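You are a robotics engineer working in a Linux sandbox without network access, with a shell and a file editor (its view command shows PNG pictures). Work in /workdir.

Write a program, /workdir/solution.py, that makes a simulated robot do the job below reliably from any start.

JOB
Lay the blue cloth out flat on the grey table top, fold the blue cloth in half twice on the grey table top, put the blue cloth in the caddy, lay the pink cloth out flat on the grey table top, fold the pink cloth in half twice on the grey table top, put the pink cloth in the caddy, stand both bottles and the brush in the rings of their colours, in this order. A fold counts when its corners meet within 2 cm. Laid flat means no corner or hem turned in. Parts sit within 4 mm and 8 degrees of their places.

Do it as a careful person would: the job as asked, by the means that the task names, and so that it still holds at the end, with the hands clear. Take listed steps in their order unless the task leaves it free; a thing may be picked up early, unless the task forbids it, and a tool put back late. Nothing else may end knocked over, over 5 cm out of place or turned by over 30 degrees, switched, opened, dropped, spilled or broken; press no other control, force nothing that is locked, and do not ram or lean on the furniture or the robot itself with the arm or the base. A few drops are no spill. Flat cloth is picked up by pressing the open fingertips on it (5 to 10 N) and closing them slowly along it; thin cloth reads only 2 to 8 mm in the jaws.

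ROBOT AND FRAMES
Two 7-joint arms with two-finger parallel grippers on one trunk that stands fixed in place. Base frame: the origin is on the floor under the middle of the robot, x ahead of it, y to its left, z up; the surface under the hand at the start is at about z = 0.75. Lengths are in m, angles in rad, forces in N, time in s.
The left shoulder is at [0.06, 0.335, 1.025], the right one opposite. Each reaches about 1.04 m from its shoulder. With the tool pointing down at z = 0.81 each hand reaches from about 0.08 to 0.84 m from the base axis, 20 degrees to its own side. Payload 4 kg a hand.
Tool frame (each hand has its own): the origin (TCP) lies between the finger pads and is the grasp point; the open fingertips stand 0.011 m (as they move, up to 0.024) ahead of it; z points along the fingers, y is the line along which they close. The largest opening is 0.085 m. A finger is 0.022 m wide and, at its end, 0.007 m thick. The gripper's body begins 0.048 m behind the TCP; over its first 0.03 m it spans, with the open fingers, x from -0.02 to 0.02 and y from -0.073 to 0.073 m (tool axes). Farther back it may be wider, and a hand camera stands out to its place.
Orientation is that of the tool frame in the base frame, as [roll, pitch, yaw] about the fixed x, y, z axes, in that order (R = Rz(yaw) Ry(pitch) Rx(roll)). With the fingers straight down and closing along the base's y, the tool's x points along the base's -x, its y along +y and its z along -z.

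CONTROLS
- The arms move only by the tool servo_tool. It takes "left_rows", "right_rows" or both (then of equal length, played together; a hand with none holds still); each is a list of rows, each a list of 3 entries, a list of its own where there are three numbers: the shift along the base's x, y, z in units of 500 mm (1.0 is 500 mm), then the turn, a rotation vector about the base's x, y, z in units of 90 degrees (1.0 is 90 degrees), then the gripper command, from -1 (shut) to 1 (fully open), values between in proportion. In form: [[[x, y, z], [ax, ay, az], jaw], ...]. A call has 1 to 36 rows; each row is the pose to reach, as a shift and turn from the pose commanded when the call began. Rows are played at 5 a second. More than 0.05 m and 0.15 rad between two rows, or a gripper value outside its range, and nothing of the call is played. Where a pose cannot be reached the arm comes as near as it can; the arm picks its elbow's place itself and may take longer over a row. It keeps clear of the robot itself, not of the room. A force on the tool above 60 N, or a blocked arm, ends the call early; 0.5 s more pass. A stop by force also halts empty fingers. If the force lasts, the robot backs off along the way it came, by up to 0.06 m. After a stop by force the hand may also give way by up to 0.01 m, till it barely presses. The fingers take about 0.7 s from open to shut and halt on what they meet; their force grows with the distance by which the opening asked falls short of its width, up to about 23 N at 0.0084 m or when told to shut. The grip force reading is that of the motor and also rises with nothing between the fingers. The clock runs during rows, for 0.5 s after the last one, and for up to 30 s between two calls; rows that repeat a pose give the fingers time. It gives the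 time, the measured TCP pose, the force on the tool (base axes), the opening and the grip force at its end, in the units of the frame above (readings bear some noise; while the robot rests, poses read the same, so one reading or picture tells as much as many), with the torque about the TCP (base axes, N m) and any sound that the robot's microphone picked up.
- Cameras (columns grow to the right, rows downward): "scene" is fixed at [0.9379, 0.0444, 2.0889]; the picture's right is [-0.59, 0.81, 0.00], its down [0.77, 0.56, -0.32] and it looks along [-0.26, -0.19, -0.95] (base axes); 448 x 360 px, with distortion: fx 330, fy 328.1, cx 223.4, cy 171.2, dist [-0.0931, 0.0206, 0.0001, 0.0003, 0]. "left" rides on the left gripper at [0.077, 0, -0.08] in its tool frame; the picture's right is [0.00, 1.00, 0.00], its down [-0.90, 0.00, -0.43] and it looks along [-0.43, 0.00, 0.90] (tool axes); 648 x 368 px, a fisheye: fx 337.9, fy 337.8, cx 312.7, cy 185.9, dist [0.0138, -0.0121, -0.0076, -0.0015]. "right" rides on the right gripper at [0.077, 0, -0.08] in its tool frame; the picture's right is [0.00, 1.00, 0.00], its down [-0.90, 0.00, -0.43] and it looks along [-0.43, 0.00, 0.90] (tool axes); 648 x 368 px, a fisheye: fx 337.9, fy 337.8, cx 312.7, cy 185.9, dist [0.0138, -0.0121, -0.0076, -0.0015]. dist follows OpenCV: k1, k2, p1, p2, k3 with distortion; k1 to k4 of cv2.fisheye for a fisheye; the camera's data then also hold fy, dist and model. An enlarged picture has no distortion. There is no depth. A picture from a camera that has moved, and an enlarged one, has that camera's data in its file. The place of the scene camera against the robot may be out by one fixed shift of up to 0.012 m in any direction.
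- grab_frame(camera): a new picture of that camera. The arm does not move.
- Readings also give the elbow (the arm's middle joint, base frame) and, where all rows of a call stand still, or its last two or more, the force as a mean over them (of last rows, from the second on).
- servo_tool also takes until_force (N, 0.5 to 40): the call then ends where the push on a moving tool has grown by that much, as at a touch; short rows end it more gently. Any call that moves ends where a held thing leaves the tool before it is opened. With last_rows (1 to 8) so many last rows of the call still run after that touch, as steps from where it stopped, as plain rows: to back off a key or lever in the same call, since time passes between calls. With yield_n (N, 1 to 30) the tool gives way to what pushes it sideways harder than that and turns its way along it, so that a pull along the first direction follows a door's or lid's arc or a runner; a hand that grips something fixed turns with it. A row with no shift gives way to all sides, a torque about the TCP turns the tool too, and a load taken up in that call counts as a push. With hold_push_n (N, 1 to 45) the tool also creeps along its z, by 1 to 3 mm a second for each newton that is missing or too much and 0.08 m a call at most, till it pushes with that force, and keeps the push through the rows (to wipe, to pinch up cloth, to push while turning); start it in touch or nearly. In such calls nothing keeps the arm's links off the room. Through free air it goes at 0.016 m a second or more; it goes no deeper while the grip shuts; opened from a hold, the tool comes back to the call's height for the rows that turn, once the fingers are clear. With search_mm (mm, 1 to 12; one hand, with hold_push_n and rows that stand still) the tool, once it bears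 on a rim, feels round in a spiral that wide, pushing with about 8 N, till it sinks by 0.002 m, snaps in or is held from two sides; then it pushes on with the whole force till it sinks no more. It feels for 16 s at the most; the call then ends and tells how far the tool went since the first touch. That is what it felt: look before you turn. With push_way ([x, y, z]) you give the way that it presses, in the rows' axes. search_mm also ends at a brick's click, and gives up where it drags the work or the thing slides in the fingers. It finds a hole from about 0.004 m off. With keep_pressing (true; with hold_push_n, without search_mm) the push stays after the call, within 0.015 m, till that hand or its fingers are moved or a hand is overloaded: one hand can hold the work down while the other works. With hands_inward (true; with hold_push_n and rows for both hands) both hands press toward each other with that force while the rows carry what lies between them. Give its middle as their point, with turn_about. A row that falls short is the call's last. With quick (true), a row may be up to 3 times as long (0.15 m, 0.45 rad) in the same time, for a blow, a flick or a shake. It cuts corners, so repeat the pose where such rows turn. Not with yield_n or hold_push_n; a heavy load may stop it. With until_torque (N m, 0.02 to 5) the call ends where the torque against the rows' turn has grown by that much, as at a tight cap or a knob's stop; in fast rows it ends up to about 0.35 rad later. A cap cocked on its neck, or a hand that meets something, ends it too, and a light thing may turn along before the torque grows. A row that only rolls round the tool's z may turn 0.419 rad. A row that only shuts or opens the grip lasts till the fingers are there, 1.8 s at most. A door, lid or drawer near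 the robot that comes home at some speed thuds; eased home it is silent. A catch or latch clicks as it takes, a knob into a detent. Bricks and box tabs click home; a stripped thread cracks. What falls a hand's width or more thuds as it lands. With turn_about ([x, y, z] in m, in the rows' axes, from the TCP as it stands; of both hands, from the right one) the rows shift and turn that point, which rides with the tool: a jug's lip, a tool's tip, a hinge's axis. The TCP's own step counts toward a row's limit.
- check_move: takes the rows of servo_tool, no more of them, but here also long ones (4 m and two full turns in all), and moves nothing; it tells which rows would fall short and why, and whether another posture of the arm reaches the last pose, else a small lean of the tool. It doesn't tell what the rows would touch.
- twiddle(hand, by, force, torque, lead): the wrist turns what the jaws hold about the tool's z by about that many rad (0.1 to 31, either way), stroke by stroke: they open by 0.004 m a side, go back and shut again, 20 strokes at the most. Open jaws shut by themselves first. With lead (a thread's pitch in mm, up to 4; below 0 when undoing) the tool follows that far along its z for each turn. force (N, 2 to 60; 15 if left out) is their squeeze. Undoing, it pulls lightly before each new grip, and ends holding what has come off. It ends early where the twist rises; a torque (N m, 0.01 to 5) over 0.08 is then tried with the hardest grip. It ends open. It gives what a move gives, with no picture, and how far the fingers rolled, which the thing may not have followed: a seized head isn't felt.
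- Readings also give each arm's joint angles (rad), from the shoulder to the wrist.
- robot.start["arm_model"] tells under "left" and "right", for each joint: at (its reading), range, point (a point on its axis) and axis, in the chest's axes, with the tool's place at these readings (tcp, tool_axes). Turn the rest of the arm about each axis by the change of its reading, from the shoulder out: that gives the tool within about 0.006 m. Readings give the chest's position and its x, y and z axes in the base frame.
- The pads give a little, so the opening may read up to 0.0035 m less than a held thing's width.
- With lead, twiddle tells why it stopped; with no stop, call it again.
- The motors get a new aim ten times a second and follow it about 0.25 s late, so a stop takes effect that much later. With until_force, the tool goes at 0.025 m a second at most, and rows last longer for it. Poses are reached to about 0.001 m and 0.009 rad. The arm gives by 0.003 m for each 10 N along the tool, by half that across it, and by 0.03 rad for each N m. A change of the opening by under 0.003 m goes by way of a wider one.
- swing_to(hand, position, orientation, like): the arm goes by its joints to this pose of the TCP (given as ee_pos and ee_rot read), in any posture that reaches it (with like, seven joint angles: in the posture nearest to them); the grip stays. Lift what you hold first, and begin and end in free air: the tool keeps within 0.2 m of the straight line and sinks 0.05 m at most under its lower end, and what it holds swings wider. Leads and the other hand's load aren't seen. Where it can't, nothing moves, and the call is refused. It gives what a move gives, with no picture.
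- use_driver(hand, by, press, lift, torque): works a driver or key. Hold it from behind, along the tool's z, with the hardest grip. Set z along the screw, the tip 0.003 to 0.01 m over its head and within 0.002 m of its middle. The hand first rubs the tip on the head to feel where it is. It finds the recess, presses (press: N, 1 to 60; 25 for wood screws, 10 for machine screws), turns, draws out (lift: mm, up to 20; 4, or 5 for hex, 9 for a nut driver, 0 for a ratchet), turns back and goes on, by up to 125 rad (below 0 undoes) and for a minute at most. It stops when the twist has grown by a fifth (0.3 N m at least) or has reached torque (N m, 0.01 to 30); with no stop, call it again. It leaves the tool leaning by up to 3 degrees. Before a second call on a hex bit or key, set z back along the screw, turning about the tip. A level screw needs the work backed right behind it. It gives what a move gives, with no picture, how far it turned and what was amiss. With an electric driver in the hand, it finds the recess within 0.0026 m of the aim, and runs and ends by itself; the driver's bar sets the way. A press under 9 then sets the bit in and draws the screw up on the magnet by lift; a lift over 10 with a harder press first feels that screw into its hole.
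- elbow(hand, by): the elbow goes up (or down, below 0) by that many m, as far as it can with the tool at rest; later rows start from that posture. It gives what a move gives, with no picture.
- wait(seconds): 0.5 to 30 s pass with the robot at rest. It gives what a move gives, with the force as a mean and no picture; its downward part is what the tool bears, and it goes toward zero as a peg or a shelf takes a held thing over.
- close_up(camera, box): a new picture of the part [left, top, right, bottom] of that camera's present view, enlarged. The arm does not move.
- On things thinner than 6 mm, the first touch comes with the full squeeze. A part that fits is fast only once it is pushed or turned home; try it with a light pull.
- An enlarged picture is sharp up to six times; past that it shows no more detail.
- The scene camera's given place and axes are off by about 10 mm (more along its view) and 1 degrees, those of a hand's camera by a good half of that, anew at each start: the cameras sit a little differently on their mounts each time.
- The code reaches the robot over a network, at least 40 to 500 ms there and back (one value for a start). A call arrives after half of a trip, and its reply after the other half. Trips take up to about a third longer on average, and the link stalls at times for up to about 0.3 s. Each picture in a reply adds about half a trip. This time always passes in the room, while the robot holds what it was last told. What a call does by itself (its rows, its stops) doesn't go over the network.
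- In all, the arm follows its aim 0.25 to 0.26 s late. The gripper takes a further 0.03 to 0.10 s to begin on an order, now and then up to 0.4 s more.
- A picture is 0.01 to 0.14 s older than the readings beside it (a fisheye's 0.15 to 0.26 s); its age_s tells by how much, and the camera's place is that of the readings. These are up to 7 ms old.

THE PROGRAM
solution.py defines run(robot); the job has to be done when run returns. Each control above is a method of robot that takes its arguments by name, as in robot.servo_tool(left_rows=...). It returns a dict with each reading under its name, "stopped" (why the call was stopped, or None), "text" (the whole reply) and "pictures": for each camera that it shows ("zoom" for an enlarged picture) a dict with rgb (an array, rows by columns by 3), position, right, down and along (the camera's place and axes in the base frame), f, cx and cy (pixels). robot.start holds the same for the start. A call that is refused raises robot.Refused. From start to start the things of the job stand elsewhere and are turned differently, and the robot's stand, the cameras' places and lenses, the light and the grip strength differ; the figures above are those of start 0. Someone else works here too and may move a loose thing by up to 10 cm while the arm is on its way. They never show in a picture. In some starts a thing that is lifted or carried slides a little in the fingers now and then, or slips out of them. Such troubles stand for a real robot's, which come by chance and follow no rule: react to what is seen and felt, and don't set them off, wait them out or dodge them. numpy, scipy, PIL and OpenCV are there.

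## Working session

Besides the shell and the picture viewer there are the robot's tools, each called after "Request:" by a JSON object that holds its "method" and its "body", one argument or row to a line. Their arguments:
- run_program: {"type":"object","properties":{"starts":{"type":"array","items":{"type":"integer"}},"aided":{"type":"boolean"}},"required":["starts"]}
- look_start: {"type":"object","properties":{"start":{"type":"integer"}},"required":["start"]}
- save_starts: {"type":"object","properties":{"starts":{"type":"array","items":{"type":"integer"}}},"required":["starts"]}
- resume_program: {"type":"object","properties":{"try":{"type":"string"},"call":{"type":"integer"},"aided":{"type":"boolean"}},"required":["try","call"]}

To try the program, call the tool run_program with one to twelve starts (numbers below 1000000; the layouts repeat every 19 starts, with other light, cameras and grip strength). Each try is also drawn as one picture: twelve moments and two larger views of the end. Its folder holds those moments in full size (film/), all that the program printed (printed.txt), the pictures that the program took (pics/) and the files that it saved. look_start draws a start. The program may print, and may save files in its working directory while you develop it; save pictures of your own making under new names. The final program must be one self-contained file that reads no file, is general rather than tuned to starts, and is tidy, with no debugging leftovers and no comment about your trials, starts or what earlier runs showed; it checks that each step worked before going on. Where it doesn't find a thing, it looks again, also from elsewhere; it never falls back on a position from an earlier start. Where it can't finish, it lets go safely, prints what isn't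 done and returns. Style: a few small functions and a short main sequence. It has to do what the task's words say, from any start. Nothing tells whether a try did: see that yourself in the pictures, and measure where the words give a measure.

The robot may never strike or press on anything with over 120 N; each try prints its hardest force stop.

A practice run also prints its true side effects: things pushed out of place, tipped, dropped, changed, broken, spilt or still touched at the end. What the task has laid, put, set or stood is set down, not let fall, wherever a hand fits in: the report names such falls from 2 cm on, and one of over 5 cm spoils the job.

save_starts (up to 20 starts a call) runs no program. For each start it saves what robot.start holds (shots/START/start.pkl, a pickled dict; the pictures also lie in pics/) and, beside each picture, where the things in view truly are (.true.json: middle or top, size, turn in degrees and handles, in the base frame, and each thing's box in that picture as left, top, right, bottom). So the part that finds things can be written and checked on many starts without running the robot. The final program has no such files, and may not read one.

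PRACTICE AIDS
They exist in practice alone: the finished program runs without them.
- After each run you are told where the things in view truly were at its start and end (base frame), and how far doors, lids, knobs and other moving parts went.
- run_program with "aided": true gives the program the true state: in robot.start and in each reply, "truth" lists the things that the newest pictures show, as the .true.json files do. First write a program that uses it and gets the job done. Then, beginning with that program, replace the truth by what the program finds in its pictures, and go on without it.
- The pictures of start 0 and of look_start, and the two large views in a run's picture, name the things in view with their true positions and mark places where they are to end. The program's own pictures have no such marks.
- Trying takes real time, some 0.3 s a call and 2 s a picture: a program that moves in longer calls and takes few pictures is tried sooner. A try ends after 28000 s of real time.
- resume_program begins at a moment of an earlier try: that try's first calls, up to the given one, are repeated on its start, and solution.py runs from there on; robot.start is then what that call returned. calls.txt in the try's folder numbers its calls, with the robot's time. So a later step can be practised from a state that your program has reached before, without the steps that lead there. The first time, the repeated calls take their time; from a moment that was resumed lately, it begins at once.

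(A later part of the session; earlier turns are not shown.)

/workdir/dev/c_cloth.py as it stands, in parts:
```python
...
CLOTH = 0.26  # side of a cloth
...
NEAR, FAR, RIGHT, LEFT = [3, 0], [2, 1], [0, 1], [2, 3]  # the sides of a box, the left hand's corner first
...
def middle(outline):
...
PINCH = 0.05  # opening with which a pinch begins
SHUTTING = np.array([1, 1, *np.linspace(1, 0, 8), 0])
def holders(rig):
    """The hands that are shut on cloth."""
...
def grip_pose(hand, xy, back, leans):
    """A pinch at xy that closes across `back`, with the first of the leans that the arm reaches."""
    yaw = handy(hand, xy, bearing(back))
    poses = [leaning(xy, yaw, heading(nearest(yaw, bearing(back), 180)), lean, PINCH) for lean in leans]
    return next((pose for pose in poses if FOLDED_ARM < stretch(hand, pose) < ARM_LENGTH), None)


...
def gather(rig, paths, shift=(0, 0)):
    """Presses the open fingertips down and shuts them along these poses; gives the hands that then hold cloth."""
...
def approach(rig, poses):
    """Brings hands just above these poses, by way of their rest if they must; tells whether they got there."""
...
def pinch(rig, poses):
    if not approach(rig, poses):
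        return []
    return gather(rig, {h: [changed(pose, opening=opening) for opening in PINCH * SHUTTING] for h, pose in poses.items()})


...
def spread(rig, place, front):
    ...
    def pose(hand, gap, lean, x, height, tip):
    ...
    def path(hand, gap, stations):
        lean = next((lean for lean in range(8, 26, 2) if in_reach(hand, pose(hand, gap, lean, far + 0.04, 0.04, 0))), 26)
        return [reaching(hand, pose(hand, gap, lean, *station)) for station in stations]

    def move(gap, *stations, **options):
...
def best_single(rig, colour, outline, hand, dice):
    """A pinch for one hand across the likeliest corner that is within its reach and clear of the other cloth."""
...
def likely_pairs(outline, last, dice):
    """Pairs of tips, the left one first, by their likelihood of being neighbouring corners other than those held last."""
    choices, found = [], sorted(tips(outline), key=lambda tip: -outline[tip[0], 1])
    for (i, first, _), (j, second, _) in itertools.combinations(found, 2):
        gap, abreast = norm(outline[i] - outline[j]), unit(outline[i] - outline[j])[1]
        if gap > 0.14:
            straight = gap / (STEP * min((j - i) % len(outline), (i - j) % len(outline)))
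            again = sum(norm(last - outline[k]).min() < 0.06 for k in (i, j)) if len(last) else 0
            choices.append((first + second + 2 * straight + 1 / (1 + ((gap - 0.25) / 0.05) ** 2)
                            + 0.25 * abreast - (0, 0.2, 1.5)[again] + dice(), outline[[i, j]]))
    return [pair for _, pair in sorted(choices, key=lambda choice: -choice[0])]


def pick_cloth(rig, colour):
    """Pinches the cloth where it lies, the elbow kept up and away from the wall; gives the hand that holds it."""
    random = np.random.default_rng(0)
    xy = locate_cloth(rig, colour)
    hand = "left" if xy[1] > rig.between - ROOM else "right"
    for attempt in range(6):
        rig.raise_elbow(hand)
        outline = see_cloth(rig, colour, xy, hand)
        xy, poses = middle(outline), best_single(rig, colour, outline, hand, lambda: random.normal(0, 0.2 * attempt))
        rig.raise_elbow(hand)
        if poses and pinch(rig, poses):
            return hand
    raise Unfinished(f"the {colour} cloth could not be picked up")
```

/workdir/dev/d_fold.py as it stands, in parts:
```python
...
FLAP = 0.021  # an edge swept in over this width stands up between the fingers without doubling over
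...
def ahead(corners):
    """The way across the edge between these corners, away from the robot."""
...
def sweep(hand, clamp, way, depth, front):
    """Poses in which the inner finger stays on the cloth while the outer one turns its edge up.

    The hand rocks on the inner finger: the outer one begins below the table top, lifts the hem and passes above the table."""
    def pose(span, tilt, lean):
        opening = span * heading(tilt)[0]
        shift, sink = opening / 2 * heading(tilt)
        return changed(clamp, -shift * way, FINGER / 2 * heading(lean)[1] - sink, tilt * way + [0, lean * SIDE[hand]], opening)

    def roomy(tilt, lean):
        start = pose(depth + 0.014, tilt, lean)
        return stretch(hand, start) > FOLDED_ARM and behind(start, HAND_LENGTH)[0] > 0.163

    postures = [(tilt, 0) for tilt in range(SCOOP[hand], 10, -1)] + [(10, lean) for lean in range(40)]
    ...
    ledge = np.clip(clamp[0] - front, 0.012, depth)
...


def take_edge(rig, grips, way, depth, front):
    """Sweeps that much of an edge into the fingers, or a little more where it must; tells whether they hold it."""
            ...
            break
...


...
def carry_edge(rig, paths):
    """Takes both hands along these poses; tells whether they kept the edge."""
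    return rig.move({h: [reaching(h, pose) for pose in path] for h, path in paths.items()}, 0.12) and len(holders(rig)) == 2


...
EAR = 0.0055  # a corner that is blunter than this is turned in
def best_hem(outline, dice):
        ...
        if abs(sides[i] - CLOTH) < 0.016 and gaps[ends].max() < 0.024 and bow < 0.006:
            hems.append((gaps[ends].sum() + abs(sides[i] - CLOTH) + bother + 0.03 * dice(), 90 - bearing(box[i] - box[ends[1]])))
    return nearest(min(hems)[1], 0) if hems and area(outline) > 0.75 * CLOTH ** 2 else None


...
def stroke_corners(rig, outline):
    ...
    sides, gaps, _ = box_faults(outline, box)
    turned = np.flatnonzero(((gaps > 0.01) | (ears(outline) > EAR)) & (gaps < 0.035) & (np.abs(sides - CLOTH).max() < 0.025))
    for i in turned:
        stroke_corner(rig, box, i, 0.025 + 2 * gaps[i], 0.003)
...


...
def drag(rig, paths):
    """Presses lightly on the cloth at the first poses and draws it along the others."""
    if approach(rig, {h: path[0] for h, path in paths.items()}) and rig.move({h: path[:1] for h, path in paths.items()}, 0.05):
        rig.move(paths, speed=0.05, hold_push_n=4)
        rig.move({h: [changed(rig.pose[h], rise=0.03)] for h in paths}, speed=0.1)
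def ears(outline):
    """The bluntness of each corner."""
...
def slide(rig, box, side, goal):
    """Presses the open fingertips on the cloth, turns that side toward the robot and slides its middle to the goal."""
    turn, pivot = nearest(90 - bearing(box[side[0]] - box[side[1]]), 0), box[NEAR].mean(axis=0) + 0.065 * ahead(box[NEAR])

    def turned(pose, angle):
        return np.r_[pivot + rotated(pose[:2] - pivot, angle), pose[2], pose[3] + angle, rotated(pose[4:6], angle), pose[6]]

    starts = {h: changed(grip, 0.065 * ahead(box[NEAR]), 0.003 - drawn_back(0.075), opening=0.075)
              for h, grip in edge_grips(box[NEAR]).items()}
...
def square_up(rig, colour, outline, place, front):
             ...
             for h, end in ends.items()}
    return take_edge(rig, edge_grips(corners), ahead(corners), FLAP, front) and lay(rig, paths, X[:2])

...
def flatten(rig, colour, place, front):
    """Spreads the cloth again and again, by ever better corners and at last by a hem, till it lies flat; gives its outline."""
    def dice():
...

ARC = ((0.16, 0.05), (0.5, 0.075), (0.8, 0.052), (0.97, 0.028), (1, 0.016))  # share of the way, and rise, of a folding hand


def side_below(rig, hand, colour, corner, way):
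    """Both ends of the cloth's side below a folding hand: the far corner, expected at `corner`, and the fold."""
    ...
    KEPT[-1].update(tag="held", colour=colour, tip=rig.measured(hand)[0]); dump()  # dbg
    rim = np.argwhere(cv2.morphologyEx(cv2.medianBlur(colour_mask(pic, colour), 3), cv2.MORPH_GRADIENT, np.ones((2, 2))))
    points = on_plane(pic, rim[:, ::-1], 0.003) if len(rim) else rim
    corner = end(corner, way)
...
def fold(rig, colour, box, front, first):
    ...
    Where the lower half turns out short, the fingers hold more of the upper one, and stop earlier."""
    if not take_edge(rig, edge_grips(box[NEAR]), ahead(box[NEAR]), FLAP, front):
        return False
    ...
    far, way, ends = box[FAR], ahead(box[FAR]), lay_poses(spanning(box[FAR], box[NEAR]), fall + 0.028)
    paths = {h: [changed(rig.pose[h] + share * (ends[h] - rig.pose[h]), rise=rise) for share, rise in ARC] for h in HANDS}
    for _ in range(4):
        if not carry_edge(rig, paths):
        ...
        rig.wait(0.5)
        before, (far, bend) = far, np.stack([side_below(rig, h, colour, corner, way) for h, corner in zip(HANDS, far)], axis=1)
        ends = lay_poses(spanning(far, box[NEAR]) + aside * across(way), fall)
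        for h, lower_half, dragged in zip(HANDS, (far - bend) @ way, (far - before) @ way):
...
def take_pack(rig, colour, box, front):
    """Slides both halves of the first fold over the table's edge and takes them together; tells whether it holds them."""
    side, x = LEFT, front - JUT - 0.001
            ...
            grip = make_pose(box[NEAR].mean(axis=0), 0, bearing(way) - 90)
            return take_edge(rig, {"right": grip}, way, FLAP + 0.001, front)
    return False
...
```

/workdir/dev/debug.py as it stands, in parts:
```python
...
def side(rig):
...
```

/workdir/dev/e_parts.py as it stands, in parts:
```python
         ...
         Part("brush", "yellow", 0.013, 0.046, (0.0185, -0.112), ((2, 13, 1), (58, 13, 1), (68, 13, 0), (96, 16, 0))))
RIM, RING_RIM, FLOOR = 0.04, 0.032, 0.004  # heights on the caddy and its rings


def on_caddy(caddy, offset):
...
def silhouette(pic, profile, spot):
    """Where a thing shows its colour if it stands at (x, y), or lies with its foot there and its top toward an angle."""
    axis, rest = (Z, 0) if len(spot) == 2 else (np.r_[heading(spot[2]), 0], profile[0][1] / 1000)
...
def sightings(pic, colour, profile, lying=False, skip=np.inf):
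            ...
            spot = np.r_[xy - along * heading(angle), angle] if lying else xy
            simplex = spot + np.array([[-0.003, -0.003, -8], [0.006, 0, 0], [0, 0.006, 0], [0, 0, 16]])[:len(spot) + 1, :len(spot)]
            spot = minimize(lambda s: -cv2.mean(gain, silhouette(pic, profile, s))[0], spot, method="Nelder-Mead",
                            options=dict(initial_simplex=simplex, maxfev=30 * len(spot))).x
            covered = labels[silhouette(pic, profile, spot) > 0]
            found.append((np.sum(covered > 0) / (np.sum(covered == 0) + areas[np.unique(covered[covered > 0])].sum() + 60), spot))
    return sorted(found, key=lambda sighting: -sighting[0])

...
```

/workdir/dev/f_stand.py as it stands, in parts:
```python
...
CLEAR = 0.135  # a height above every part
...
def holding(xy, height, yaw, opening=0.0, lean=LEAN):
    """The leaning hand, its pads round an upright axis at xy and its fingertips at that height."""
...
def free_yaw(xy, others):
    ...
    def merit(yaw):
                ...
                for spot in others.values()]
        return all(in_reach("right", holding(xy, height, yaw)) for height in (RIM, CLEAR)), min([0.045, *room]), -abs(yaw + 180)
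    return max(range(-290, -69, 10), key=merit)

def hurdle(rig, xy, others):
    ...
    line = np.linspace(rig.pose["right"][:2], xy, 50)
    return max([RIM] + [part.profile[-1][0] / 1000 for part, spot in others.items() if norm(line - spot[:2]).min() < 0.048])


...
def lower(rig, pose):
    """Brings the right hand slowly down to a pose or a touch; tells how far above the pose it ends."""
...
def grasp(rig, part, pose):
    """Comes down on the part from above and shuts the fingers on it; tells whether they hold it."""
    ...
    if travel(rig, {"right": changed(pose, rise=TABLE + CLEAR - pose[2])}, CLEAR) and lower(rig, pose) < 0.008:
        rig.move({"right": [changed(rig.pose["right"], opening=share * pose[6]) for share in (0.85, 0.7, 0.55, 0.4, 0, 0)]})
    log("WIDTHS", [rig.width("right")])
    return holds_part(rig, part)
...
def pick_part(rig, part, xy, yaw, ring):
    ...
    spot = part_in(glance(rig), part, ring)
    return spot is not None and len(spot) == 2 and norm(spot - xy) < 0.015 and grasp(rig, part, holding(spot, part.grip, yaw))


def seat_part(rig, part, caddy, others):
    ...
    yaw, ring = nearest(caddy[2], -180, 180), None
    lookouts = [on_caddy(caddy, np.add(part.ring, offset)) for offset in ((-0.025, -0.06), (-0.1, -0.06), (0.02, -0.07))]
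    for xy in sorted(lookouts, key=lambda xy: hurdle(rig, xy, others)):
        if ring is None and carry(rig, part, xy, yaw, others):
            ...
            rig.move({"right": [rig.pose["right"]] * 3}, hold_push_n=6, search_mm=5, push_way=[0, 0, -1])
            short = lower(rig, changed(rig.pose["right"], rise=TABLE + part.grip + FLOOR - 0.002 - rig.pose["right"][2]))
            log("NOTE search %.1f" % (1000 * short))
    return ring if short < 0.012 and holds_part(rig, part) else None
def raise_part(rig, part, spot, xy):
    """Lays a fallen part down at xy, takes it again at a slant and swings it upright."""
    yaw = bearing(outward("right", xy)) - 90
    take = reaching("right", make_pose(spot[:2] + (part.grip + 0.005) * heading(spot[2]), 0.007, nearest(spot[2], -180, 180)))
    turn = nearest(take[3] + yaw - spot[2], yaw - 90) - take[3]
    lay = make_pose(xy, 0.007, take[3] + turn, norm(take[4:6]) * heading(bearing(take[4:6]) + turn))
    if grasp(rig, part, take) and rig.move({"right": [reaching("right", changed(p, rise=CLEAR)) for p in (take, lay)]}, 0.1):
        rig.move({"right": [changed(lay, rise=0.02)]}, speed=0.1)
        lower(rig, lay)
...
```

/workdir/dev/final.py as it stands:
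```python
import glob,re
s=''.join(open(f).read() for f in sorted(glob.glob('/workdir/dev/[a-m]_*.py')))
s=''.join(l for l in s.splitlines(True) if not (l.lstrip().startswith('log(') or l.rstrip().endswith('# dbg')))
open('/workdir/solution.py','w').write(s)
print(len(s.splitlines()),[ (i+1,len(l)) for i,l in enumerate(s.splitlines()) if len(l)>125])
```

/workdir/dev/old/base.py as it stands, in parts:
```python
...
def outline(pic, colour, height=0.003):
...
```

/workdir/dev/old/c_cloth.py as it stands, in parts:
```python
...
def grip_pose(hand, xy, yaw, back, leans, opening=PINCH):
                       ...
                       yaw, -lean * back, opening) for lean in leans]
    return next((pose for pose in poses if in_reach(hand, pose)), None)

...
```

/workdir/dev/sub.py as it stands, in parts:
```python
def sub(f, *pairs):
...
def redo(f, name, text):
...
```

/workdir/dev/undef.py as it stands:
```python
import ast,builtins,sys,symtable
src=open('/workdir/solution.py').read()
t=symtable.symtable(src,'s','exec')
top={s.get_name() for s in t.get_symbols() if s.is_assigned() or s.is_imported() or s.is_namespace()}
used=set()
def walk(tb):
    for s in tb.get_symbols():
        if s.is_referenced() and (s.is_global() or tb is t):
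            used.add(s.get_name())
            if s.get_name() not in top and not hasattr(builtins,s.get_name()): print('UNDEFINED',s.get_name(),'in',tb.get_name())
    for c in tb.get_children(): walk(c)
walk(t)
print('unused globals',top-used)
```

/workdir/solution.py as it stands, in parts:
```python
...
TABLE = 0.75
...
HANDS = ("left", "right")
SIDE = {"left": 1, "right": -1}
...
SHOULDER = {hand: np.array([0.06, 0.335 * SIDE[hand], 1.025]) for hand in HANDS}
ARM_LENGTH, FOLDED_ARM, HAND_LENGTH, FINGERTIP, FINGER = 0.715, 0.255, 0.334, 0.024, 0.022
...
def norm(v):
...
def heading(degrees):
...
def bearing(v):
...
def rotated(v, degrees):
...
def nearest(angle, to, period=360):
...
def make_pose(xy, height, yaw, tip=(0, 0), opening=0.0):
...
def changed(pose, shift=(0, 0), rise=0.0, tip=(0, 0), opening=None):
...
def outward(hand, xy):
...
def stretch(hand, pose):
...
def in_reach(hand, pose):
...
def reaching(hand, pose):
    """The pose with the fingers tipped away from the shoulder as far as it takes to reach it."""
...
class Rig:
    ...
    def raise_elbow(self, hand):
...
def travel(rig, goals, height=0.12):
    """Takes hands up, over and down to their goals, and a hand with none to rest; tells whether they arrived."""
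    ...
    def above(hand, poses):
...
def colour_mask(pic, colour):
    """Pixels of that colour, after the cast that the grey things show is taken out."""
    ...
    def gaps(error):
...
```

```bash
cd /workdir && sed -n 20,30p runs/095_start102/calls.txt | cut -c1-250; ls runs/095_start102/pics | head -8; ls runs/095_start102/pics | wc -l; mkdir -p dev/old/v095 && cp dev/[a-m]_*.py dev/old/v095/ && python3 - <<'E'
import sys; sys.path.insert(0,'dev')
from sub import *
sub('c_cloth.py',
('''    return gather(rig, {h: [changed(pose, opening=opening) for opening in PINCH * SHUTTING] for h, pose in poses.items()})
''','''    return gather(rig, {h: [changed(pose, opening=gap) for gap in PINCH * SHUTTING] for h, pose in poses.items()})
'''),
('''        lean = next((lean for lean in range(8, 26, 2) if in_reach(hand, pose(hand, gap, lean, far + 0.04, 0.04, 0))), 26)
        return [reaching(hand, pose(hand, gap, lean, *station)) for station in stations]
''','''        leans = [lean for lean in range(8, 26, 2) if in_reach(hand, pose(hand, gap, lean, far + 0.04, 0.04, 0))]
        return [reaching(hand, pose(hand, gap, min(leans, default=26), *station)) for station in stations]
'''),
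('''Pairs of tips, the left one first, by their likelihood of being neighbouring corners other than those held last.''','''Pairs of tips, left one first, ranked as neighbouring corners other than those held last.'''),
('''if FOLDED_ARM < stretch(hand, pose) < ARM_LENGTH), None)''','''if in_reach(hand, pose)), None)'''),
('''        xy, poses = middle(outline), best_single(rig, colour, outline, hand, lambda: random.normal(0, 0.2 * attempt))
''','''        xy = middle(outline)
        poses = best_single(rig, colour, outline, hand, lambda: random.normal(0, 0.2 * attempt))
'''),
)
redo('d_fold.py','take_edge','''
def approach_edge(rig, poses):
    """Brings hands just above poses near the robot, the right elbow kept from swinging back."""
    travel(rig, {h: changed(pose, (0.05, 0), 0.1) for h, pose in poses.items()}, height=0.08)
    if rig.reply["right_elbow"][0] < SHOULDER["right"][0]:
        rig.raise_elbow("right")
    return approach(rig, poses)


def take_edge(rig, grips, way, front, flap=FLAP):
    """Sweeps a flap of an edge into the fingers, or a little more where it must; tells whether they hold it."""
    for depth in (flap, flap + 0.004, flap + 0.01):
        paths = {h: sweep(h, changed(grip, depth * way), way, depth, front) for h, grip in grips.items()}
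        if depth == flap and not approach_edge(rig, {h: path[0] for h, path in paths.items()}):
            break
        held = gather(rig, paths, 0.012 * way)
        grips = {h: grip for h, grip in grips.items() if h not in held}
        if not grips:
            return True
    return False
''')
sub('d_fold.py',
('ahead(corners), FLAP, front)','ahead(corners), front)'),('ahead(box[NEAR]), FLAP, front)','ahead(box[NEAR]), front)'),
('way, FLAP + 0.001, front)','way, front, FLAP + 0.001)'),
('''    The hand rocks on the inner finger: the outer one begins below the table top, lifts the hem and passes above the table."""''',
 '''    The hand rocks on the inner finger: the outer one begins below the table top, lifts the hem and passes above."""'''),
('''        return changed(clamp, -shift * way, FINGER / 2 * heading(lean)[1] - sink, tilt * way + [0, lean * SIDE[hand]], opening)
''','''        rise, tip = FINGER / 2 * heading(lean)[1] - sink, tilt * way + [0, lean * SIDE[hand]]
        return changed(clamp, -shift * way, rise, tip, opening)
'''),
('''    return rig.move({h: [reaching(h, pose) for pose in path] for h, path in paths.items()}, 0.12) and len(holders(rig)) == 2
''','''    arrived = rig.move({h: [reaching(h, pose) for pose in path] for h, path in paths.items()}, speed=0.12)
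    return arrived and len(holders(rig)) == 2
'''),
('''            hems.append((gaps[ends].sum() + abs(sides[i] - CLOTH) + bother + 0.03 * dice(), 90 - bearing(box[i] - box[ends[1]])))
''','''            flaws = gaps[ends].sum() + abs(sides[i] - CLOTH) + bother + 0.03 * dice()
            hems.append((flaws, 90 - bearing(box[i] - box[ends[1]])))
'''),
('''    turned = np.flatnonzero(((gaps > 0.01) | (ears(outline) > EAR)) & (gaps < 0.035) & (np.abs(sides - CLOTH).max() < 0.025))
''','''    lies_open = np.abs(sides - CLOTH).max() < 0.025
    turned = np.flatnonzero(lies_open & (gaps < 0.035) & ((gaps > 0.01) | (ears(outline) > EAR)))
'''),
('''    if approach(rig, {h: path[0] for h, path in paths.items()}) and rig.move({h: path[:1] for h, path in paths.items()}, 0.05):
''','''    starts = {h: path[0] for h, path in paths.items()}
    if approach(rig, starts) and rig.move({h: [start] for h, start in starts.items()}, speed=0.05):
'''),
('''    turn, pivot = nearest(90 - bearing(box[side[0]] - box[side[1]]), 0), box[NEAR].mean(axis=0) + 0.065 * ahead(box[NEAR])
''','''    turn, inward = nearest(90 - bearing(box[side[0]] - box[side[1]]), 0), 0.065 * ahead(box[NEAR])
    pivot = box[NEAR].mean(axis=0) + inward
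'''),
('''changed(grip, 0.065 * ahead(box[NEAR]), 0.003''','''changed(grip, inward, 0.003'''),
('''        return np.r_[pivot + rotated(pose[:2] - pivot, angle), pose[2], pose[3] + angle, rotated(pose[4:6], angle), pose[6]]
''','''        xy, tip = pivot + rotated(pose[:2] - pivot, angle), rotated(pose[4:6], angle)
        return np.r_[xy, pose[2], pose[3] + angle, tip, pose[6]]
'''),
('''Spreads the cloth again and again, by ever better corners and at last by a hem, till it lies flat; gives its outline.''',
 '''Spreads the cloth by ever better corners, and at last by a hem, till it lies flat; gives its outline.'''),
('''ARC = ((0.16, 0.05), (0.5, 0.075), (0.8, 0.052), (0.97, 0.028), (1, 0.016))  # share of the way, and rise, of a folding hand
''','''# The share of the way, and the rise, of a folding hand.
ARC = ((0.16, 0.05), (0.5, 0.075), (0.8, 0.052), (0.97, 0.028), (1, 0.016))
'''),
('''    rim = np.argwhere(cv2.morphologyEx(cv2.medianBlur(colour_mask(pic, colour), 3), cv2.MORPH_GRADIENT, np.ones((2, 2))))
''','''    mask = cv2.medianBlur(colour_mask(pic, colour), 3)
    rim = np.argwhere(cv2.morphologyEx(mask, cv2.MORPH_GRADIENT, np.ones((2, 2))))
'''),
('''    paths = {h: [changed(rig.pose[h] + share * (ends[h] - rig.pose[h]), rise=rise) for share, rise in ARC] for h in HANDS}
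''','''    paths = {h: [changed(start + share * (ends[h] - start), rise=rise) for share, rise in ARC]
             for h, start in rig.pose.items()}
'''),
('''        before, (far, bend) = far, np.stack([side_below(rig, h, colour, corner, way) for h, corner in zip(HANDS, far)], axis=1)
''','''        before = far
        far, bend = np.stack([side_below(rig, h, colour, corner, way) for h, corner in zip(HANDS, before)], axis=1)
'''),
('''Slides both halves of the first fold over the table's edge and takes them together; tells whether it holds them.''',
 '''Slides the folded cloth over the table's edge and takes it by its first fold; tells whether it is held.'''),
)
sub('e_parts.py',
('''Where a thing shows its colour if it stands at (x, y), or lies with its foot there and its top toward an angle.''',
 '''Where a thing shows its colour if it stands at (x, y), or lies from there toward an angle.'''),
('''            simplex = spot + np.array([[-0.003, -0.003, -8], [0.006, 0, 0], [0, 0.006, 0], [0, 0, 16]])[:len(spot) + 1, :len(spot)]
''','''            simplex = spot + FIRST_STEPS[:len(spot) + 1, :len(spot)]
'''),
('''  # heights on the caddy and its rings
''','''  # heights on the caddy and its rings
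FIRST_STEPS = np.array([[-0.003, -0.003, -8], [0.006, 0, 0], [0, 0.006, 0], [0, 0, 16]])  # of the search for a spot
'''),
('''            found.append((np.sum(covered > 0) / (np.sum(covered == 0) + areas[np.unique(covered[covered > 0])].sum() + 60), spot))
''','''            union = np.sum(covered == 0) + areas[np.unique(covered[covered > 0])].sum()
            found.append((np.sum(covered > 0) / (union + 60), spot))
'''))
sub('f_stand.py',
('''        return all(in_reach("right", holding(xy, height, yaw)) for height in (RIM, CLEAR)), min([0.045, *room]), -abs(yaw + 180)
''','''        reached = all(in_reach("right", holding(xy, height, yaw)) for height in (RIM, CLEAR))
        return reached, min([0.045, *room]), -abs(yaw + 180)
'''),
('''    return max([RIM] + [part.profile[-1][0] / 1000 for part, spot in others.items() if norm(line - spot[:2]).min() < 0.048])
''','''    passed = [part for part, spot in others.items() if norm(line - spot[:2]).min() < 0.048]
    return max([RIM] + [part.profile[-1][0] / 1000 for part in passed])
'''),
('''        rig.move({"right": [changed(rig.pose["right"], opening=share * pose[6]) for share in (0.85, 0.7, 0.55, 0.4, 0, 0)]})
''','''        openings = pose[6] * np.array([0.85, 0.7, 0.55, 0.4, 0, 0])
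        rig.move({"right": [changed(rig.pose["right"], opening=opening) for opening in openings]})
'''),
('''    return spot is not None and len(spot) == 2 and norm(spot - xy) < 0.015 and grasp(rig, part, holding(spot, part.grip, yaw))
''','''    there = spot is not None and len(spot) == 2 and norm(spot - xy) < 0.015
    return there and grasp(rig, part, holding(spot, part.grip, yaw))
'''),
('''    lookouts = [on_caddy(caddy, np.add(part.ring, offset)) for offset in ((-0.025, -0.06), (-0.1, -0.06), (0.02, -0.07))]
''','''    lookouts = [on_caddy(caddy, xy) for xy in np.add(part.ring, ((-0.025, -0.06), (-0.1, -0.06), (0.02, -0.07)))]
'''),
('''            short = lower(rig, changed(rig.pose["right"], rise=TABLE + part.grip + FLOOR - 0.002 - rig.pose["right"][2]))
''','''            pose = rig.pose["right"]
            short = lower(rig, changed(pose, rise=TABLE + part.grip + FLOOR - 0.002 - pose[2]))
'''),
('''    yaw = bearing(outward("right", xy)) - 90
    take = reaching("right", make_pose(spot[:2] + (part.grip + 0.005) * heading(spot[2]), 0.007, nearest(spot[2], -180, 180)))
''','''    yaw, waist = bearing(outward("right", xy)) - 90, spot[:2] + (part.grip + 0.005) * heading(spot[2])
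    take = reaching("right", make_pose(waist, 0.007, nearest(spot[2], -180, 180)))
'''),
('''    if grasp(rig, part, take) and rig.move({"right": [reaching("right", changed(p, rise=CLEAR)) for p in (take, lay)]}, 0.1):
''','''    over = [reaching("right", changed(pose, rise=CLEAR)) for pose in (take, lay)]
    if grasp(rig, part, take) and rig.move({"right": over}, speed=0.1):
'''))
E
python3 dev/final.py; python3 dev/undef.py; awk 'length>120 {print FNR": "$0}' solution.py; python3 -c "import solution"; sed -n '/^def flatten/,/^# ----/p' solution.py
```

```text
20 30.8 s servo_tool
21 32.2 s servo_tool
22 40.4 s servo_tool
23 41.9 s servo_tool
24 44.9 s servo_tool
25 48.1 s servo_tool
26 50.9 s servo_tool
27 52.9 s servo_tool
28 52.9 s grab_frame
29 53.9 s elbow
30 56.1 s servo_tool
000_left.json
000_left.png
000_right.json
000_right.png
000_scene.json
000_scene.png
005_zoom.json
005_zoom.png
284
1305 []
unused globals {'run'}
def flatten(rig, colour, place, front):
    """Spreads the cloth by ever better corners, and at last by a hem, till it lies flat; gives its outline."""
    def dice():
        return random.normal(0, min(0.3, 0.04 * attempt))

    random, last, hems, squared, near_misses = np.random.default_rng(int(rig.reply["time"])), [], 0, False, 0
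    for attempt in range(25):
        outline = see_cloth(rig, colour, place)
        if stroke_corners(rig, outline):
            outline = see_cloth(rig, colour, place)
        if squared and is_flat(outline, EAR + 0.0007 * near_misses):
            return outline
        turn, near_misses = best_hem(outline, dice) if hems < 4 else None, near_misses + squared
        if turn is None:
            last, hems, squared = shake_out(rig, colour, outline, place, front, last, dice), 0, False
        else:
            if abs(turn) > 25:
                outline = twirl(rig, colour, middle(outline), place + [0.02, 0], turn)
            last, hems, squared = [], hems + 1, square_up(rig, colour, outline, place, front)
        lay_down(rig, place)
    raise Unfinished(f"the {colour} cloth does not lie flat")


# ---------------------------------------------------------------- folding and stowing
```

```bash
cd /workdir && python3 dev/final.py && python3 dev/undef.py; wc -l solution.py && sed -n 1,420p solution.py
```

```text
1305 []
unused globals {'run'}
1305 solution.py
"""Flattens, folds and stows two cloths, then stands two bottles and a brush in their rings.

A pose is [x, y, z of the shut fingertips, yaw, tip toward x, tip toward y, opening], its angles in degrees.
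"""
import itertools
import re
from collections import namedtuple
from contextlib import suppress

import cv2
import numpy as np
from scipy.ndimage import gaussian_filter1d, minimum_filter1d
from scipy.optimize import least_squares, minimize
from scipy.spatial.transform import Rotation

TABLE = 0.75
OPEN = 0.085
HANDS = ("left", "right")
SIDE = {"left": 1, "right": -1}
OTHER = {"left": "right", "right": "left", "blue": "pink", "pink": "blue"}
SHOULDER = {hand: np.array([0.06, 0.335 * SIDE[hand], 1.025]) for hand in HANDS}
ARM_LENGTH, FOLDED_ARM, HAND_LENGTH, FINGERTIP, FINGER = 0.715, 0.255, 0.334, 0.024, 0.022
X, Y, Z = np.eye(3)
# Side offset and yaw of a resting hand. A high yaw keeps the left elbow in, clear of the wall.
REST = {"left": (0.23, 250), "right": (-0.3, -150)}
BRISK = dict(speed=0.35, spin=16, quick=True)


class Unfinished(Exception):
    """A step of the job could not be done."""


# ---------------------------------------------------------------- geometry

def norm(v):
    return np.linalg.norm(v, axis=-1)


def unit(v):
    return np.asarray(v, float) / (norm(v)[..., None] + 1e-12)


def across(v):
    return np.array([-v[1], v[0]])


def heading(degrees):
    return np.array([np.cos(np.radians(degrees)), np.sin(np.radians(degrees))])


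def bearing(v):
    return np.degrees(np.arctan2(v[1], v[0]))


def rotated(v, degrees):
    return norm(v) * heading(bearing(v) + degrees)


def nearest(angle, to, period=360):
    return to + (angle - to + period / 2) % period - period / 2


def at(xy, height):
    return np.array([xy[0], xy[1], TABLE + height])


def attitude(yaw, tip_x=0.0, tip_y=0.0):
    """Fingers down, then tipped; at yaw 0 they close along y and the camera is on the robot's side."""
    return (Rotation.from_rotvec([tip_y, -tip_x, 0], degrees=True)
            * Rotation.from_euler("ZY", [yaw, 180], degrees=True))


def make_pose(xy, height, yaw, tip=(0, 0), opening=0.0):
    return np.array([*at(xy, height), yaw, *tip, opening])


def changed(pose, shift=(0, 0), rise=0.0, tip=(0, 0), opening=None):
    return pose + [*shift, rise, 0, *tip, 0 if opening is None else opening - pose[6]]


def outward(hand, xy):
    return unit(np.asarray(xy[:2]) - SHOULDER[hand][:2])


def behind(pose, distance):
    return pose[:3] - distance * attitude(*pose[3:6]).apply(Z)


def stretch(hand, pose):
    return norm(behind(pose, HAND_LENGTH) - SHOULDER[hand])


def in_reach(hand, pose):
    return FOLDED_ARM < stretch(hand, pose) < ARM_LENGTH


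def reaching(hand, pose):
    """The pose with the fingers tipped away from the shoulder as far as it takes to reach it."""
    poses = [changed(pose, tip=tip * outward(hand, pose)) for tip in range(0, 70, 3)]
    return next((pose for pose in poses if stretch(hand, pose) < ARM_LENGTH), poses[-1])


def handy(hand, xy, yaw):
    """A yaw that closes the fingers as nearly that way as the wrist allows with the elbow kept in."""
    most = 320 + SIDE[hand] * bearing(outward(hand, xy))
    return SIDE[hand] * np.clip(nearest(SIDE[hand] * yaw, (205 + most) / 2, 180), 205, most)


# ---------------------------------------------------------------- the robot

class Rig:
    """The robot, with the commanded pose of each hand and the measured error of each camera mount."""

    def __init__(self, robot):
        self.robot, self.reply = robot, robot.start
        self.pose, self.mount, self.last_picture = {}, {}, None
        self.between = self.reply["left_ee_pos"][1] - REST["left"][0]
        for hand in HANDS:
            yaw = SIDE[hand] * (160 - np.degrees(self.reply[hand + "_joint angles"][6]))
            self.read_pose(hand, yaw, min(OPEN, self.width(hand)))

    def width(self, hand):
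        return self.reply[hand + "_width"]

    def measured(self, hand):
        turn = Rotation.from_euler("xyz", self.reply[hand + "_ee_rot"])
        return self.reply[hand + "_ee_pos"] + FINGERTIP * turn.apply(Z), turn

    def read_pose(self, hand, near_yaw, opening):
        place, turn = self.measured(hand)
        fingers = turn.apply(Z)
        tip = unit(fingers[:2]) * np.degrees(np.arccos(np.clip(-fingers[2], -1, 1)))
        yaw = bearing((attitude(0) * attitude(0, *tip).inv() * turn).apply(-X))
        self.pose[hand] = np.array([*place, nearest(yaw, near_yaw), *tip, opening])

    def miss(self, hand, pose):
        """How far the hand is from a pose, a turn counted over a lever of 0.13 m."""
        place, turn = self.measured(hand)
        return max(norm(place - pose[:3]), 0.13 * (turn * attitude(*pose[3:6]).inv()).magnitude())

    def rows(self, paths):
        def row(start, pose):
            turn = (attitude(*pose[3:6]) * attitude(*start[3:6]).inv()).as_rotvec()
            shift, jaw = behind(pose, FINGERTIP) - behind(start, FINGERTIP), np.clip(2 * pose[6] / OPEN - 1, -1, 1)
            return [(shift / 0.5).tolist(), (turn / (np.pi / 2)).tolist(), float(jaw)]
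        return {hand + "_rows": [row(self.pose[hand], pose) for pose in path] for hand, path in paths.items()}

    def sampled(self, paths, speed, spin):
        paths = {hand: np.vstack([self.pose[hand], *path]) for hand, path in paths.items()}
        legs = np.array([np.diff(path, axis=0) for path in paths.values()])
        counts = np.maximum(norm(legs[..., :3]) * 5 / speed, norm(legs[..., 3:6]) / spin).max(axis=0)
        knots = np.r_[0, np.cumsum(np.maximum(1, np.ceil(counts)))]
        return {hand: np.array([np.interp(np.arange(1, knots[-1] + 1), knots, c) for c in path.T]).T
                for hand, path in paths.items()}

    def move(self, paths, speed=0.22, spin=7, **options):
        """Takes one hand or both through their lists of poses; tells whether they arrived.

        Fingers that press on cloth go on if some of it slips from between them."""
        paths = self.sampled(paths, speed, spin)
        self.reply = self.robot.servo_tool(**self.rows({hand: path[:36] for hand, path in paths.items()}), **options)
        stop = self.reply["stopped"] or ""
        for hand, path in paths.items():
            self.pose[hand] = last = path[:36][-1]
            settled = speed <= 0.1 or f"{hand} hand" in self.reply["text"]
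            if stop or self.miss(hand, last) > (0.0018 if settled else 0.008):
                self.read_pose(hand, last[3], last[6])
        slip = "hold_push_n" in options and re.search(r"row (\d+).*left the tool", stop)
        if stop and not slip:
            return False
        remains = {hand: path[int(slip[1]) if slip else 36:] for hand, path in paths.items()}
        if any(map(len, remains.values())):
            return self.move(remains, speed, spin, **options)
        return all(self.miss(hand, path[-1]) < 0.012 for hand, path in paths.items())

    def wait(self, seconds):
        self.reply = self.robot.wait(seconds=seconds)

    def raise_elbow(self, hand):
        with suppress(self.robot.Refused):
            self.reply = self.robot.elbow(hand=hand, by=0.15)

    def picture(self, camera, box=None):
        reply = self.robot.close_up(camera=camera, box=box) if box else self.robot.grab_frame(camera=camera)
        self.last_picture = remounted(reply["pictures"]["zoom" if box else camera], self.mount.get(camera, np.zeros(6)))
        return self.last_picture


def rest_pose(rig, hand):
    return make_pose((0.52, rig.between + REST[hand][0]), 0.26, REST[hand][1], opening=OPEN)


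def travel(rig, goals, height=0.12):
    """Takes hands up, over and down to their goals, and a hand with none to rest; tells whether they arrived."""
    resting = [h for h in HANDS if h not in goals and rig.miss(h, rest_pose(rig, h)) > 0.02]
    ends = {h: goals.get(h, rest_pose(rig, h)) for h in HANDS}

    def above(hand, poses):
        pose, gap = poses[hand], (poses[hand] - poses[OTHER[hand]])[:2]
        return reaching(hand, changed(pose, unit(gap) * max(0, 0.2 - norm(gap)) / 2, max(0, TABLE + height - pose[2])))
    paths = {h: [above(h, rig.pose), above(h, ends), ends[h]] for h in [*goals, *resting]}
    if paths:
        rig.move(paths, **BRISK)
    for hand in resting:
        straighten(rig, hand)
    return all(rig.miss(hand, goal) < 0.012 for hand, goal in goals.items())


def straighten(rig, hand):
    """Swings a resting arm back to a plain posture if its elbow has wandered."""
    pose, joints = rest_pose(rig, hand), rig.reply[hand + "_joint angles"]
    if rig.miss(hand, pose) > 0.02 or joints[1] < 0.1 or not -0.6 < joints[2] < 1.4:
        with suppress(rig.robot.Refused):
            rig.reply = rig.robot.swing_to(hand=hand, position=behind(pose, FINGERTIP).tolist(),
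                                           orientation=attitude(*pose[3:6]).as_euler("xyz").tolist(),
                                           like=[0.3, 0.4, 0.1, 1.4, 0, 1.35, float(np.radians(160 - abs(pose[3])))])
        rig.read_pose(hand, pose[3], rig.pose[hand][6])


# ---------------------------------------------------------------- cameras

CAMERA_ON_TOOL = np.array([0.077, 0.0, -0.08 - FINGERTIP])
WIDE, NARROW = [130, 30, 496, 230], [170, 20, 456, 240]
LEFT_VIEW = dict(yaw=180, slant=(-5, 14), distance=0.36)
# Hue, its tolerance and the least saturation, in OpenCV's units.
COLOURS = {"blue": (106, 9, 95), "pink": (169, 9, 50),
           "teal": (87, 8, 75), "red": (1, 5, 85), "yellow": (23, 7, 100)}


def axes(pic):
    return np.array([pic["right"], pic["down"], pic["along"]])


def remounted(pic, error):
    """The picture with its camera shifted and turned by the error of the mount."""
    right, down, along = Rotation.from_rotvec(error[3:]).as_matrix().T @ axes(pic)
    return dict(pic, position=pic["position"] + error[:3] @ axes(pic), right=right, down=down, along=along)


def lens(pic):
    matrix = np.array([[pic["f"], 0, pic["cx"]], [0, pic.get("fy", pic["f"]), pic["cy"]], [0, 0, 1]])
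    return cv2.fisheye if pic.get("model") == "fisheye" else cv2, matrix, np.array(pic.get("dist", [0.0] * 4))


def rays(pic, pixels):
    model, matrix, dist = lens(pic)
    flat = model.undistortPoints(np.asarray(pixels, float).reshape(-1, 1, 2), matrix, dist).reshape(-1, 2)
    return unit(flat @ axes(pic)[:2] + pic["along"])


def on_plane(pic, pixels, height):
    way = rays(pic, pixels)
    return (pic["position"] + way * (TABLE + height - pic["position"][2]) / np.minimum(way[:, 2:], -0.01))[:, :2]


def pixels_of(pic, points):
    """Where points are in a picture that has no distortion."""
    seen = (points - pic["position"]) @ axes(pic).T
    return pic["f"] * seen[..., :2] / np.maximum(seen[..., 2:], 0.01) + [pic["cx"], pic["cy"]]


def colour_mask(pic, colour):
    """Pixels of that colour, after the cast that the grey things show is taken out."""
    rgb = cv2.GaussianBlur(pic["rgb"], (0, 0), 0.8)
    grey = cv2.inRange(cv2.cvtColor(rgb, cv2.COLOR_RGB2HSV), (0, 0, 50), (180, 80, 245))
    cast = np.array(cv2.mean(rgb, grey)[:3]) + 1
    hsv = cv2.cvtColor((rgb * (cast.min() / cast)).astype(np.uint8), cv2.COLOR_RGB2HSV).astype(int)
    hue, tolerance, saturation = COLOURS[colour]
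    near = np.abs((hsv[..., 0] - hue + 90) % 180 - 90) <= tolerance
    return (near & (hsv[..., 1] >= saturation) & (hsv[..., 2] >= 18)).astype(np.uint8)


def view(rig, hand, xy, distance=0.42, yaw=90, slant=(0, 0), box=WIDE):
    """A hand camera's picture of a place on the table, from as nearly above as the arm reaches."""
    def pose(extra):
        tip = slant + extra * outward(hand, xy) - 15 * heading(yaw * SIDE[hand])
        gaze = attitude(yaw * SIDE[hand], *tip).apply(CAMERA_ON_TOOL + distance * np.array([-0.259, 0, 0.966]))
        return np.array([*(at(xy, 0) - gaze), yaw * SIDE[hand], *tip, OPEN])
    poses = [pose(extra) for extra in range(0, 46, 3)]
    goal = next((p for p in poses if stretch(hand, p) < ARM_LENGTH), poses[-1])
    travel(rig, {hand: goal})
    rig.wait(0.5)
    return rig.picture(hand, box)


def outlooks(rig, xy):
    """The hands' pictures of the table round xy, from one place after another."""
    for shift in ((0, 0), (0, -0.15), (-0.15, 0), (0.15, 0), (0, 0.3), (0, 0.6)):
        spot = np.add(xy, np.multiply(shift, (1, np.sign(rig.between - xy[1]))))
        yield view(rig, "left", spot, **LEFT_VIEW) if spot[1] > rig.between + 0.1 else view(rig, "right", spot)


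def features(pic):
    grey = cv2.createCLAHE(4.0, (8, 8)).apply(cv2.cvtColor(pic["rgb"], cv2.COLOR_RGB2GRAY))
    points, codes = cv2.SIFT_create(4000, contrastThreshold=0.01).detectAndCompute(grey, None)
    return np.array([point.pt for point in points]), codes


def matches(first, second):
    pairs = [a for a, b in cv2.BFMatcher().knnMatch(first[1], second[1], 2) if a.distance < 0.75 * b.distance]
    return first[0][[m.queryIdx for m in pairs]], second[0][[m.trainIdx for m in pairs]]


def calibrate(rig, hand, xy):
    """Finds the mount error with which four views of the cloth's weave at xy agree."""
    yaws = (30, 80, 130, 200) if hand == "right" else (290, 255, 215, 175)
    views = zip((0.3, 0.24, 0.36, 0.27), yaws, ((20, 0), (0, -10 * SIDE[hand]), (0, 0), (-8, 0)))
    pics = [view(rig, hand, xy, *style, NARROW) for style in views]
    found = [features(pic) for pic in pics]
    pairs = [(i, j, *matches(found[i], found[j])) for i, j in itertools.combinations(range(len(pics)), 2)]

    def gaps(error):
        true = [remounted(pic, error) for pic in pics]
        return np.concatenate([0.05 * error] + [
            unit(np.cross(rays(true[i], a), rays(true[j], b))) @ (true[i]["position"] - true[j]["position"])
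            for i, j, a, b in pairs if len(a)])
    error = np.zeros(6)
    for scale in (0.003, 0.0005):
        error = least_squares(gaps, error, loss="cauchy", f_scale=scale).x
    if np.sum(np.abs(gaps(error)) < 0.0005) > 100 and norm(error[:3]) < 0.035 and norm(error[3:]) < 0.05:
        rig.mount[hand] = error


# ---------------------------------------------------------------- seeing cloth

CLOTH = 0.26  # side of a cloth
STEP = 0.002  # spacing of the points of an outline
NEAR, FAR, RIGHT, LEFT = [3, 0], [2, 1], [0, 1], [2, 3]  # the sides of a box, the left hand's corner first


def area(outline):
    return cv2.contourArea(outline.astype(np.float32))


def middle(outline):
    return (outline.min(axis=0) + outline.max(axis=0)) / 2


def depth_in(outline, xy):
    return cv2.pointPolygonTest(outline.astype(np.float32), (float(xy[0]), float(xy[1])), True)


def cloth_outline(pic, colour, height=0.003):
    """The cloth's outline on the table, anticlockwise, and whether all of it is in the picture."""
    mask = cv2.morphologyEx(colour_mask(pic, colour), cv2.MORPH_CLOSE, np.ones((3, 3)))
    blobs = cv2.findContours(mask, cv2.RETR_EXTERNAL, cv2.CHAIN_APPROX_NONE)[0]
    if not blobs:
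        return None, False
    pixels = max(blobs, key=cv2.contourArea)[:, 0]
    points = on_plane(pic, gaussian_filter1d(pixels.astype(float), 1.0, axis=0, mode="wrap"), height)
    if area(points) < 0.003:
        return None, False
    run = np.r_[0, np.cumsum(norm(np.diff(points, axis=0)))]
    outline = np.array([np.interp(np.arange(0, run[-1], STEP), run, c) for c in points.T]).T
    return outline, pixels.min() > 0 and (pixels < np.array(mask.shape[::-1]) - 1).all()


def locate_cloth(rig, colour):
    """Roughly where the cloth lies, by the scene camera or else by looking about with the hands."""
    travel(rig, {})
    for pic in itertools.chain([rig.picture("scene")], outlooks(rig, (0.55, rig.between + 0.25))):
        outline, _ = cloth_outline(pic, colour, 0.015)
        if outline is not None:
            return middle(outline)
    raise Unfinished(f"the {colour} cloth is not to be seen")


def see_cloth(rig, colour, xy, hand="right"):
    """The outline of the cloth, which is expected near xy."""
    for _ in range(4):
        outline, whole = cloth_outline(view(rig, hand, xy, **(LEFT_VIEW if hand == "left" else {})), colour)
        if whole and norm(middle(outline) - xy) < 0.08:
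            return outline
        xy = locate_cloth(rig, colour) if outline is None else middle(outline)
    raise Unfinished(f"there is no clear view of the {colour} cloth")


def tips(outline):
    """The outline's tips: the index, the likeness to a corner (0 to 1) and the way into the cloth."""
    def angles(reach):
        back, ahead = (np.roll(outline, k, axis=0) - outline for k in (reach, -reach))
        return (bearing(back.T) - bearing(ahead.T)) % 360
    fine, plain, broad = angles(4), angles(9), angles(22)
    found = np.flatnonzero((plain == minimum_filter1d(plain, 17, mode="wrap")) & (plain < 145))
    unlike = (np.maximum(0, fine - 105) / 35) ** 2 + ((plain - 88) / 40) ** 2 + ((broad - 88) / 35) ** 2
    into = unit(gaussian_filter1d(outline, 10, axis=0, mode="wrap") - outline)
    return [(i, 1 / (1 + unlike[i]), into[i]) for i in found]


def fit_box(outline):
    """Corners of the four straight sides that fit the outline: near right, far right, far left, near left."""
    centre, size, angle = cv2.minAreaRect(outline.astype(np.float32))
    ways = [heading(nearest(angle, 0, 90) + turn) for turn in (180, 270, 0, 90)]
    lines = []
    for way in ways:
        out, along = (outline - centre) @ way, (outline - centre) @ across(way)
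        side = (out > 0) & (np.abs(along) < 0.8 * np.abs(along).max())
        if side.sum() < 2:
            side = out > 0
        dx, dy, x, y = cv2.fitLine(outline[side].astype(np.float32) * 1000, cv2.DIST_L1, 0, 0.01, 0.001).ravel()
        lines.append(np.cross([x / 1000, y / 1000, 1], [dx, dy, 0]))
    meets = np.cross(lines, np.roll(lines, -1, axis=0))
    return meets[:, :2] / (meets[:, 2:] + 1e-12)


def box_faults(outline, box):
    """The length of each side, the gap at each corner, and the outline's largest stray from the box."""
    sides = norm(box - np.roll(box, -1, axis=0))
    gaps = np.array([norm(outline - corner).min() for corner in box])
    return sides, gaps, max(abs(depth_in(box, point)) for point in outline)


def bluntness(outline, way):
    """How much the outline's tip in that direction falls short of a square corner."""
    offsets = outline - outline[np.argmax(outline @ way)]
    back, aside = -offsets @ way, offsets @ across(way)
    flanks = [(back > 0.008) & (back < 0.022) & (sign * aside > 0) for sign in (1, -1)]
    return np.mean([np.mean((np.abs(aside) - back)[flank]) for flank in flanks if flank.any()])
```

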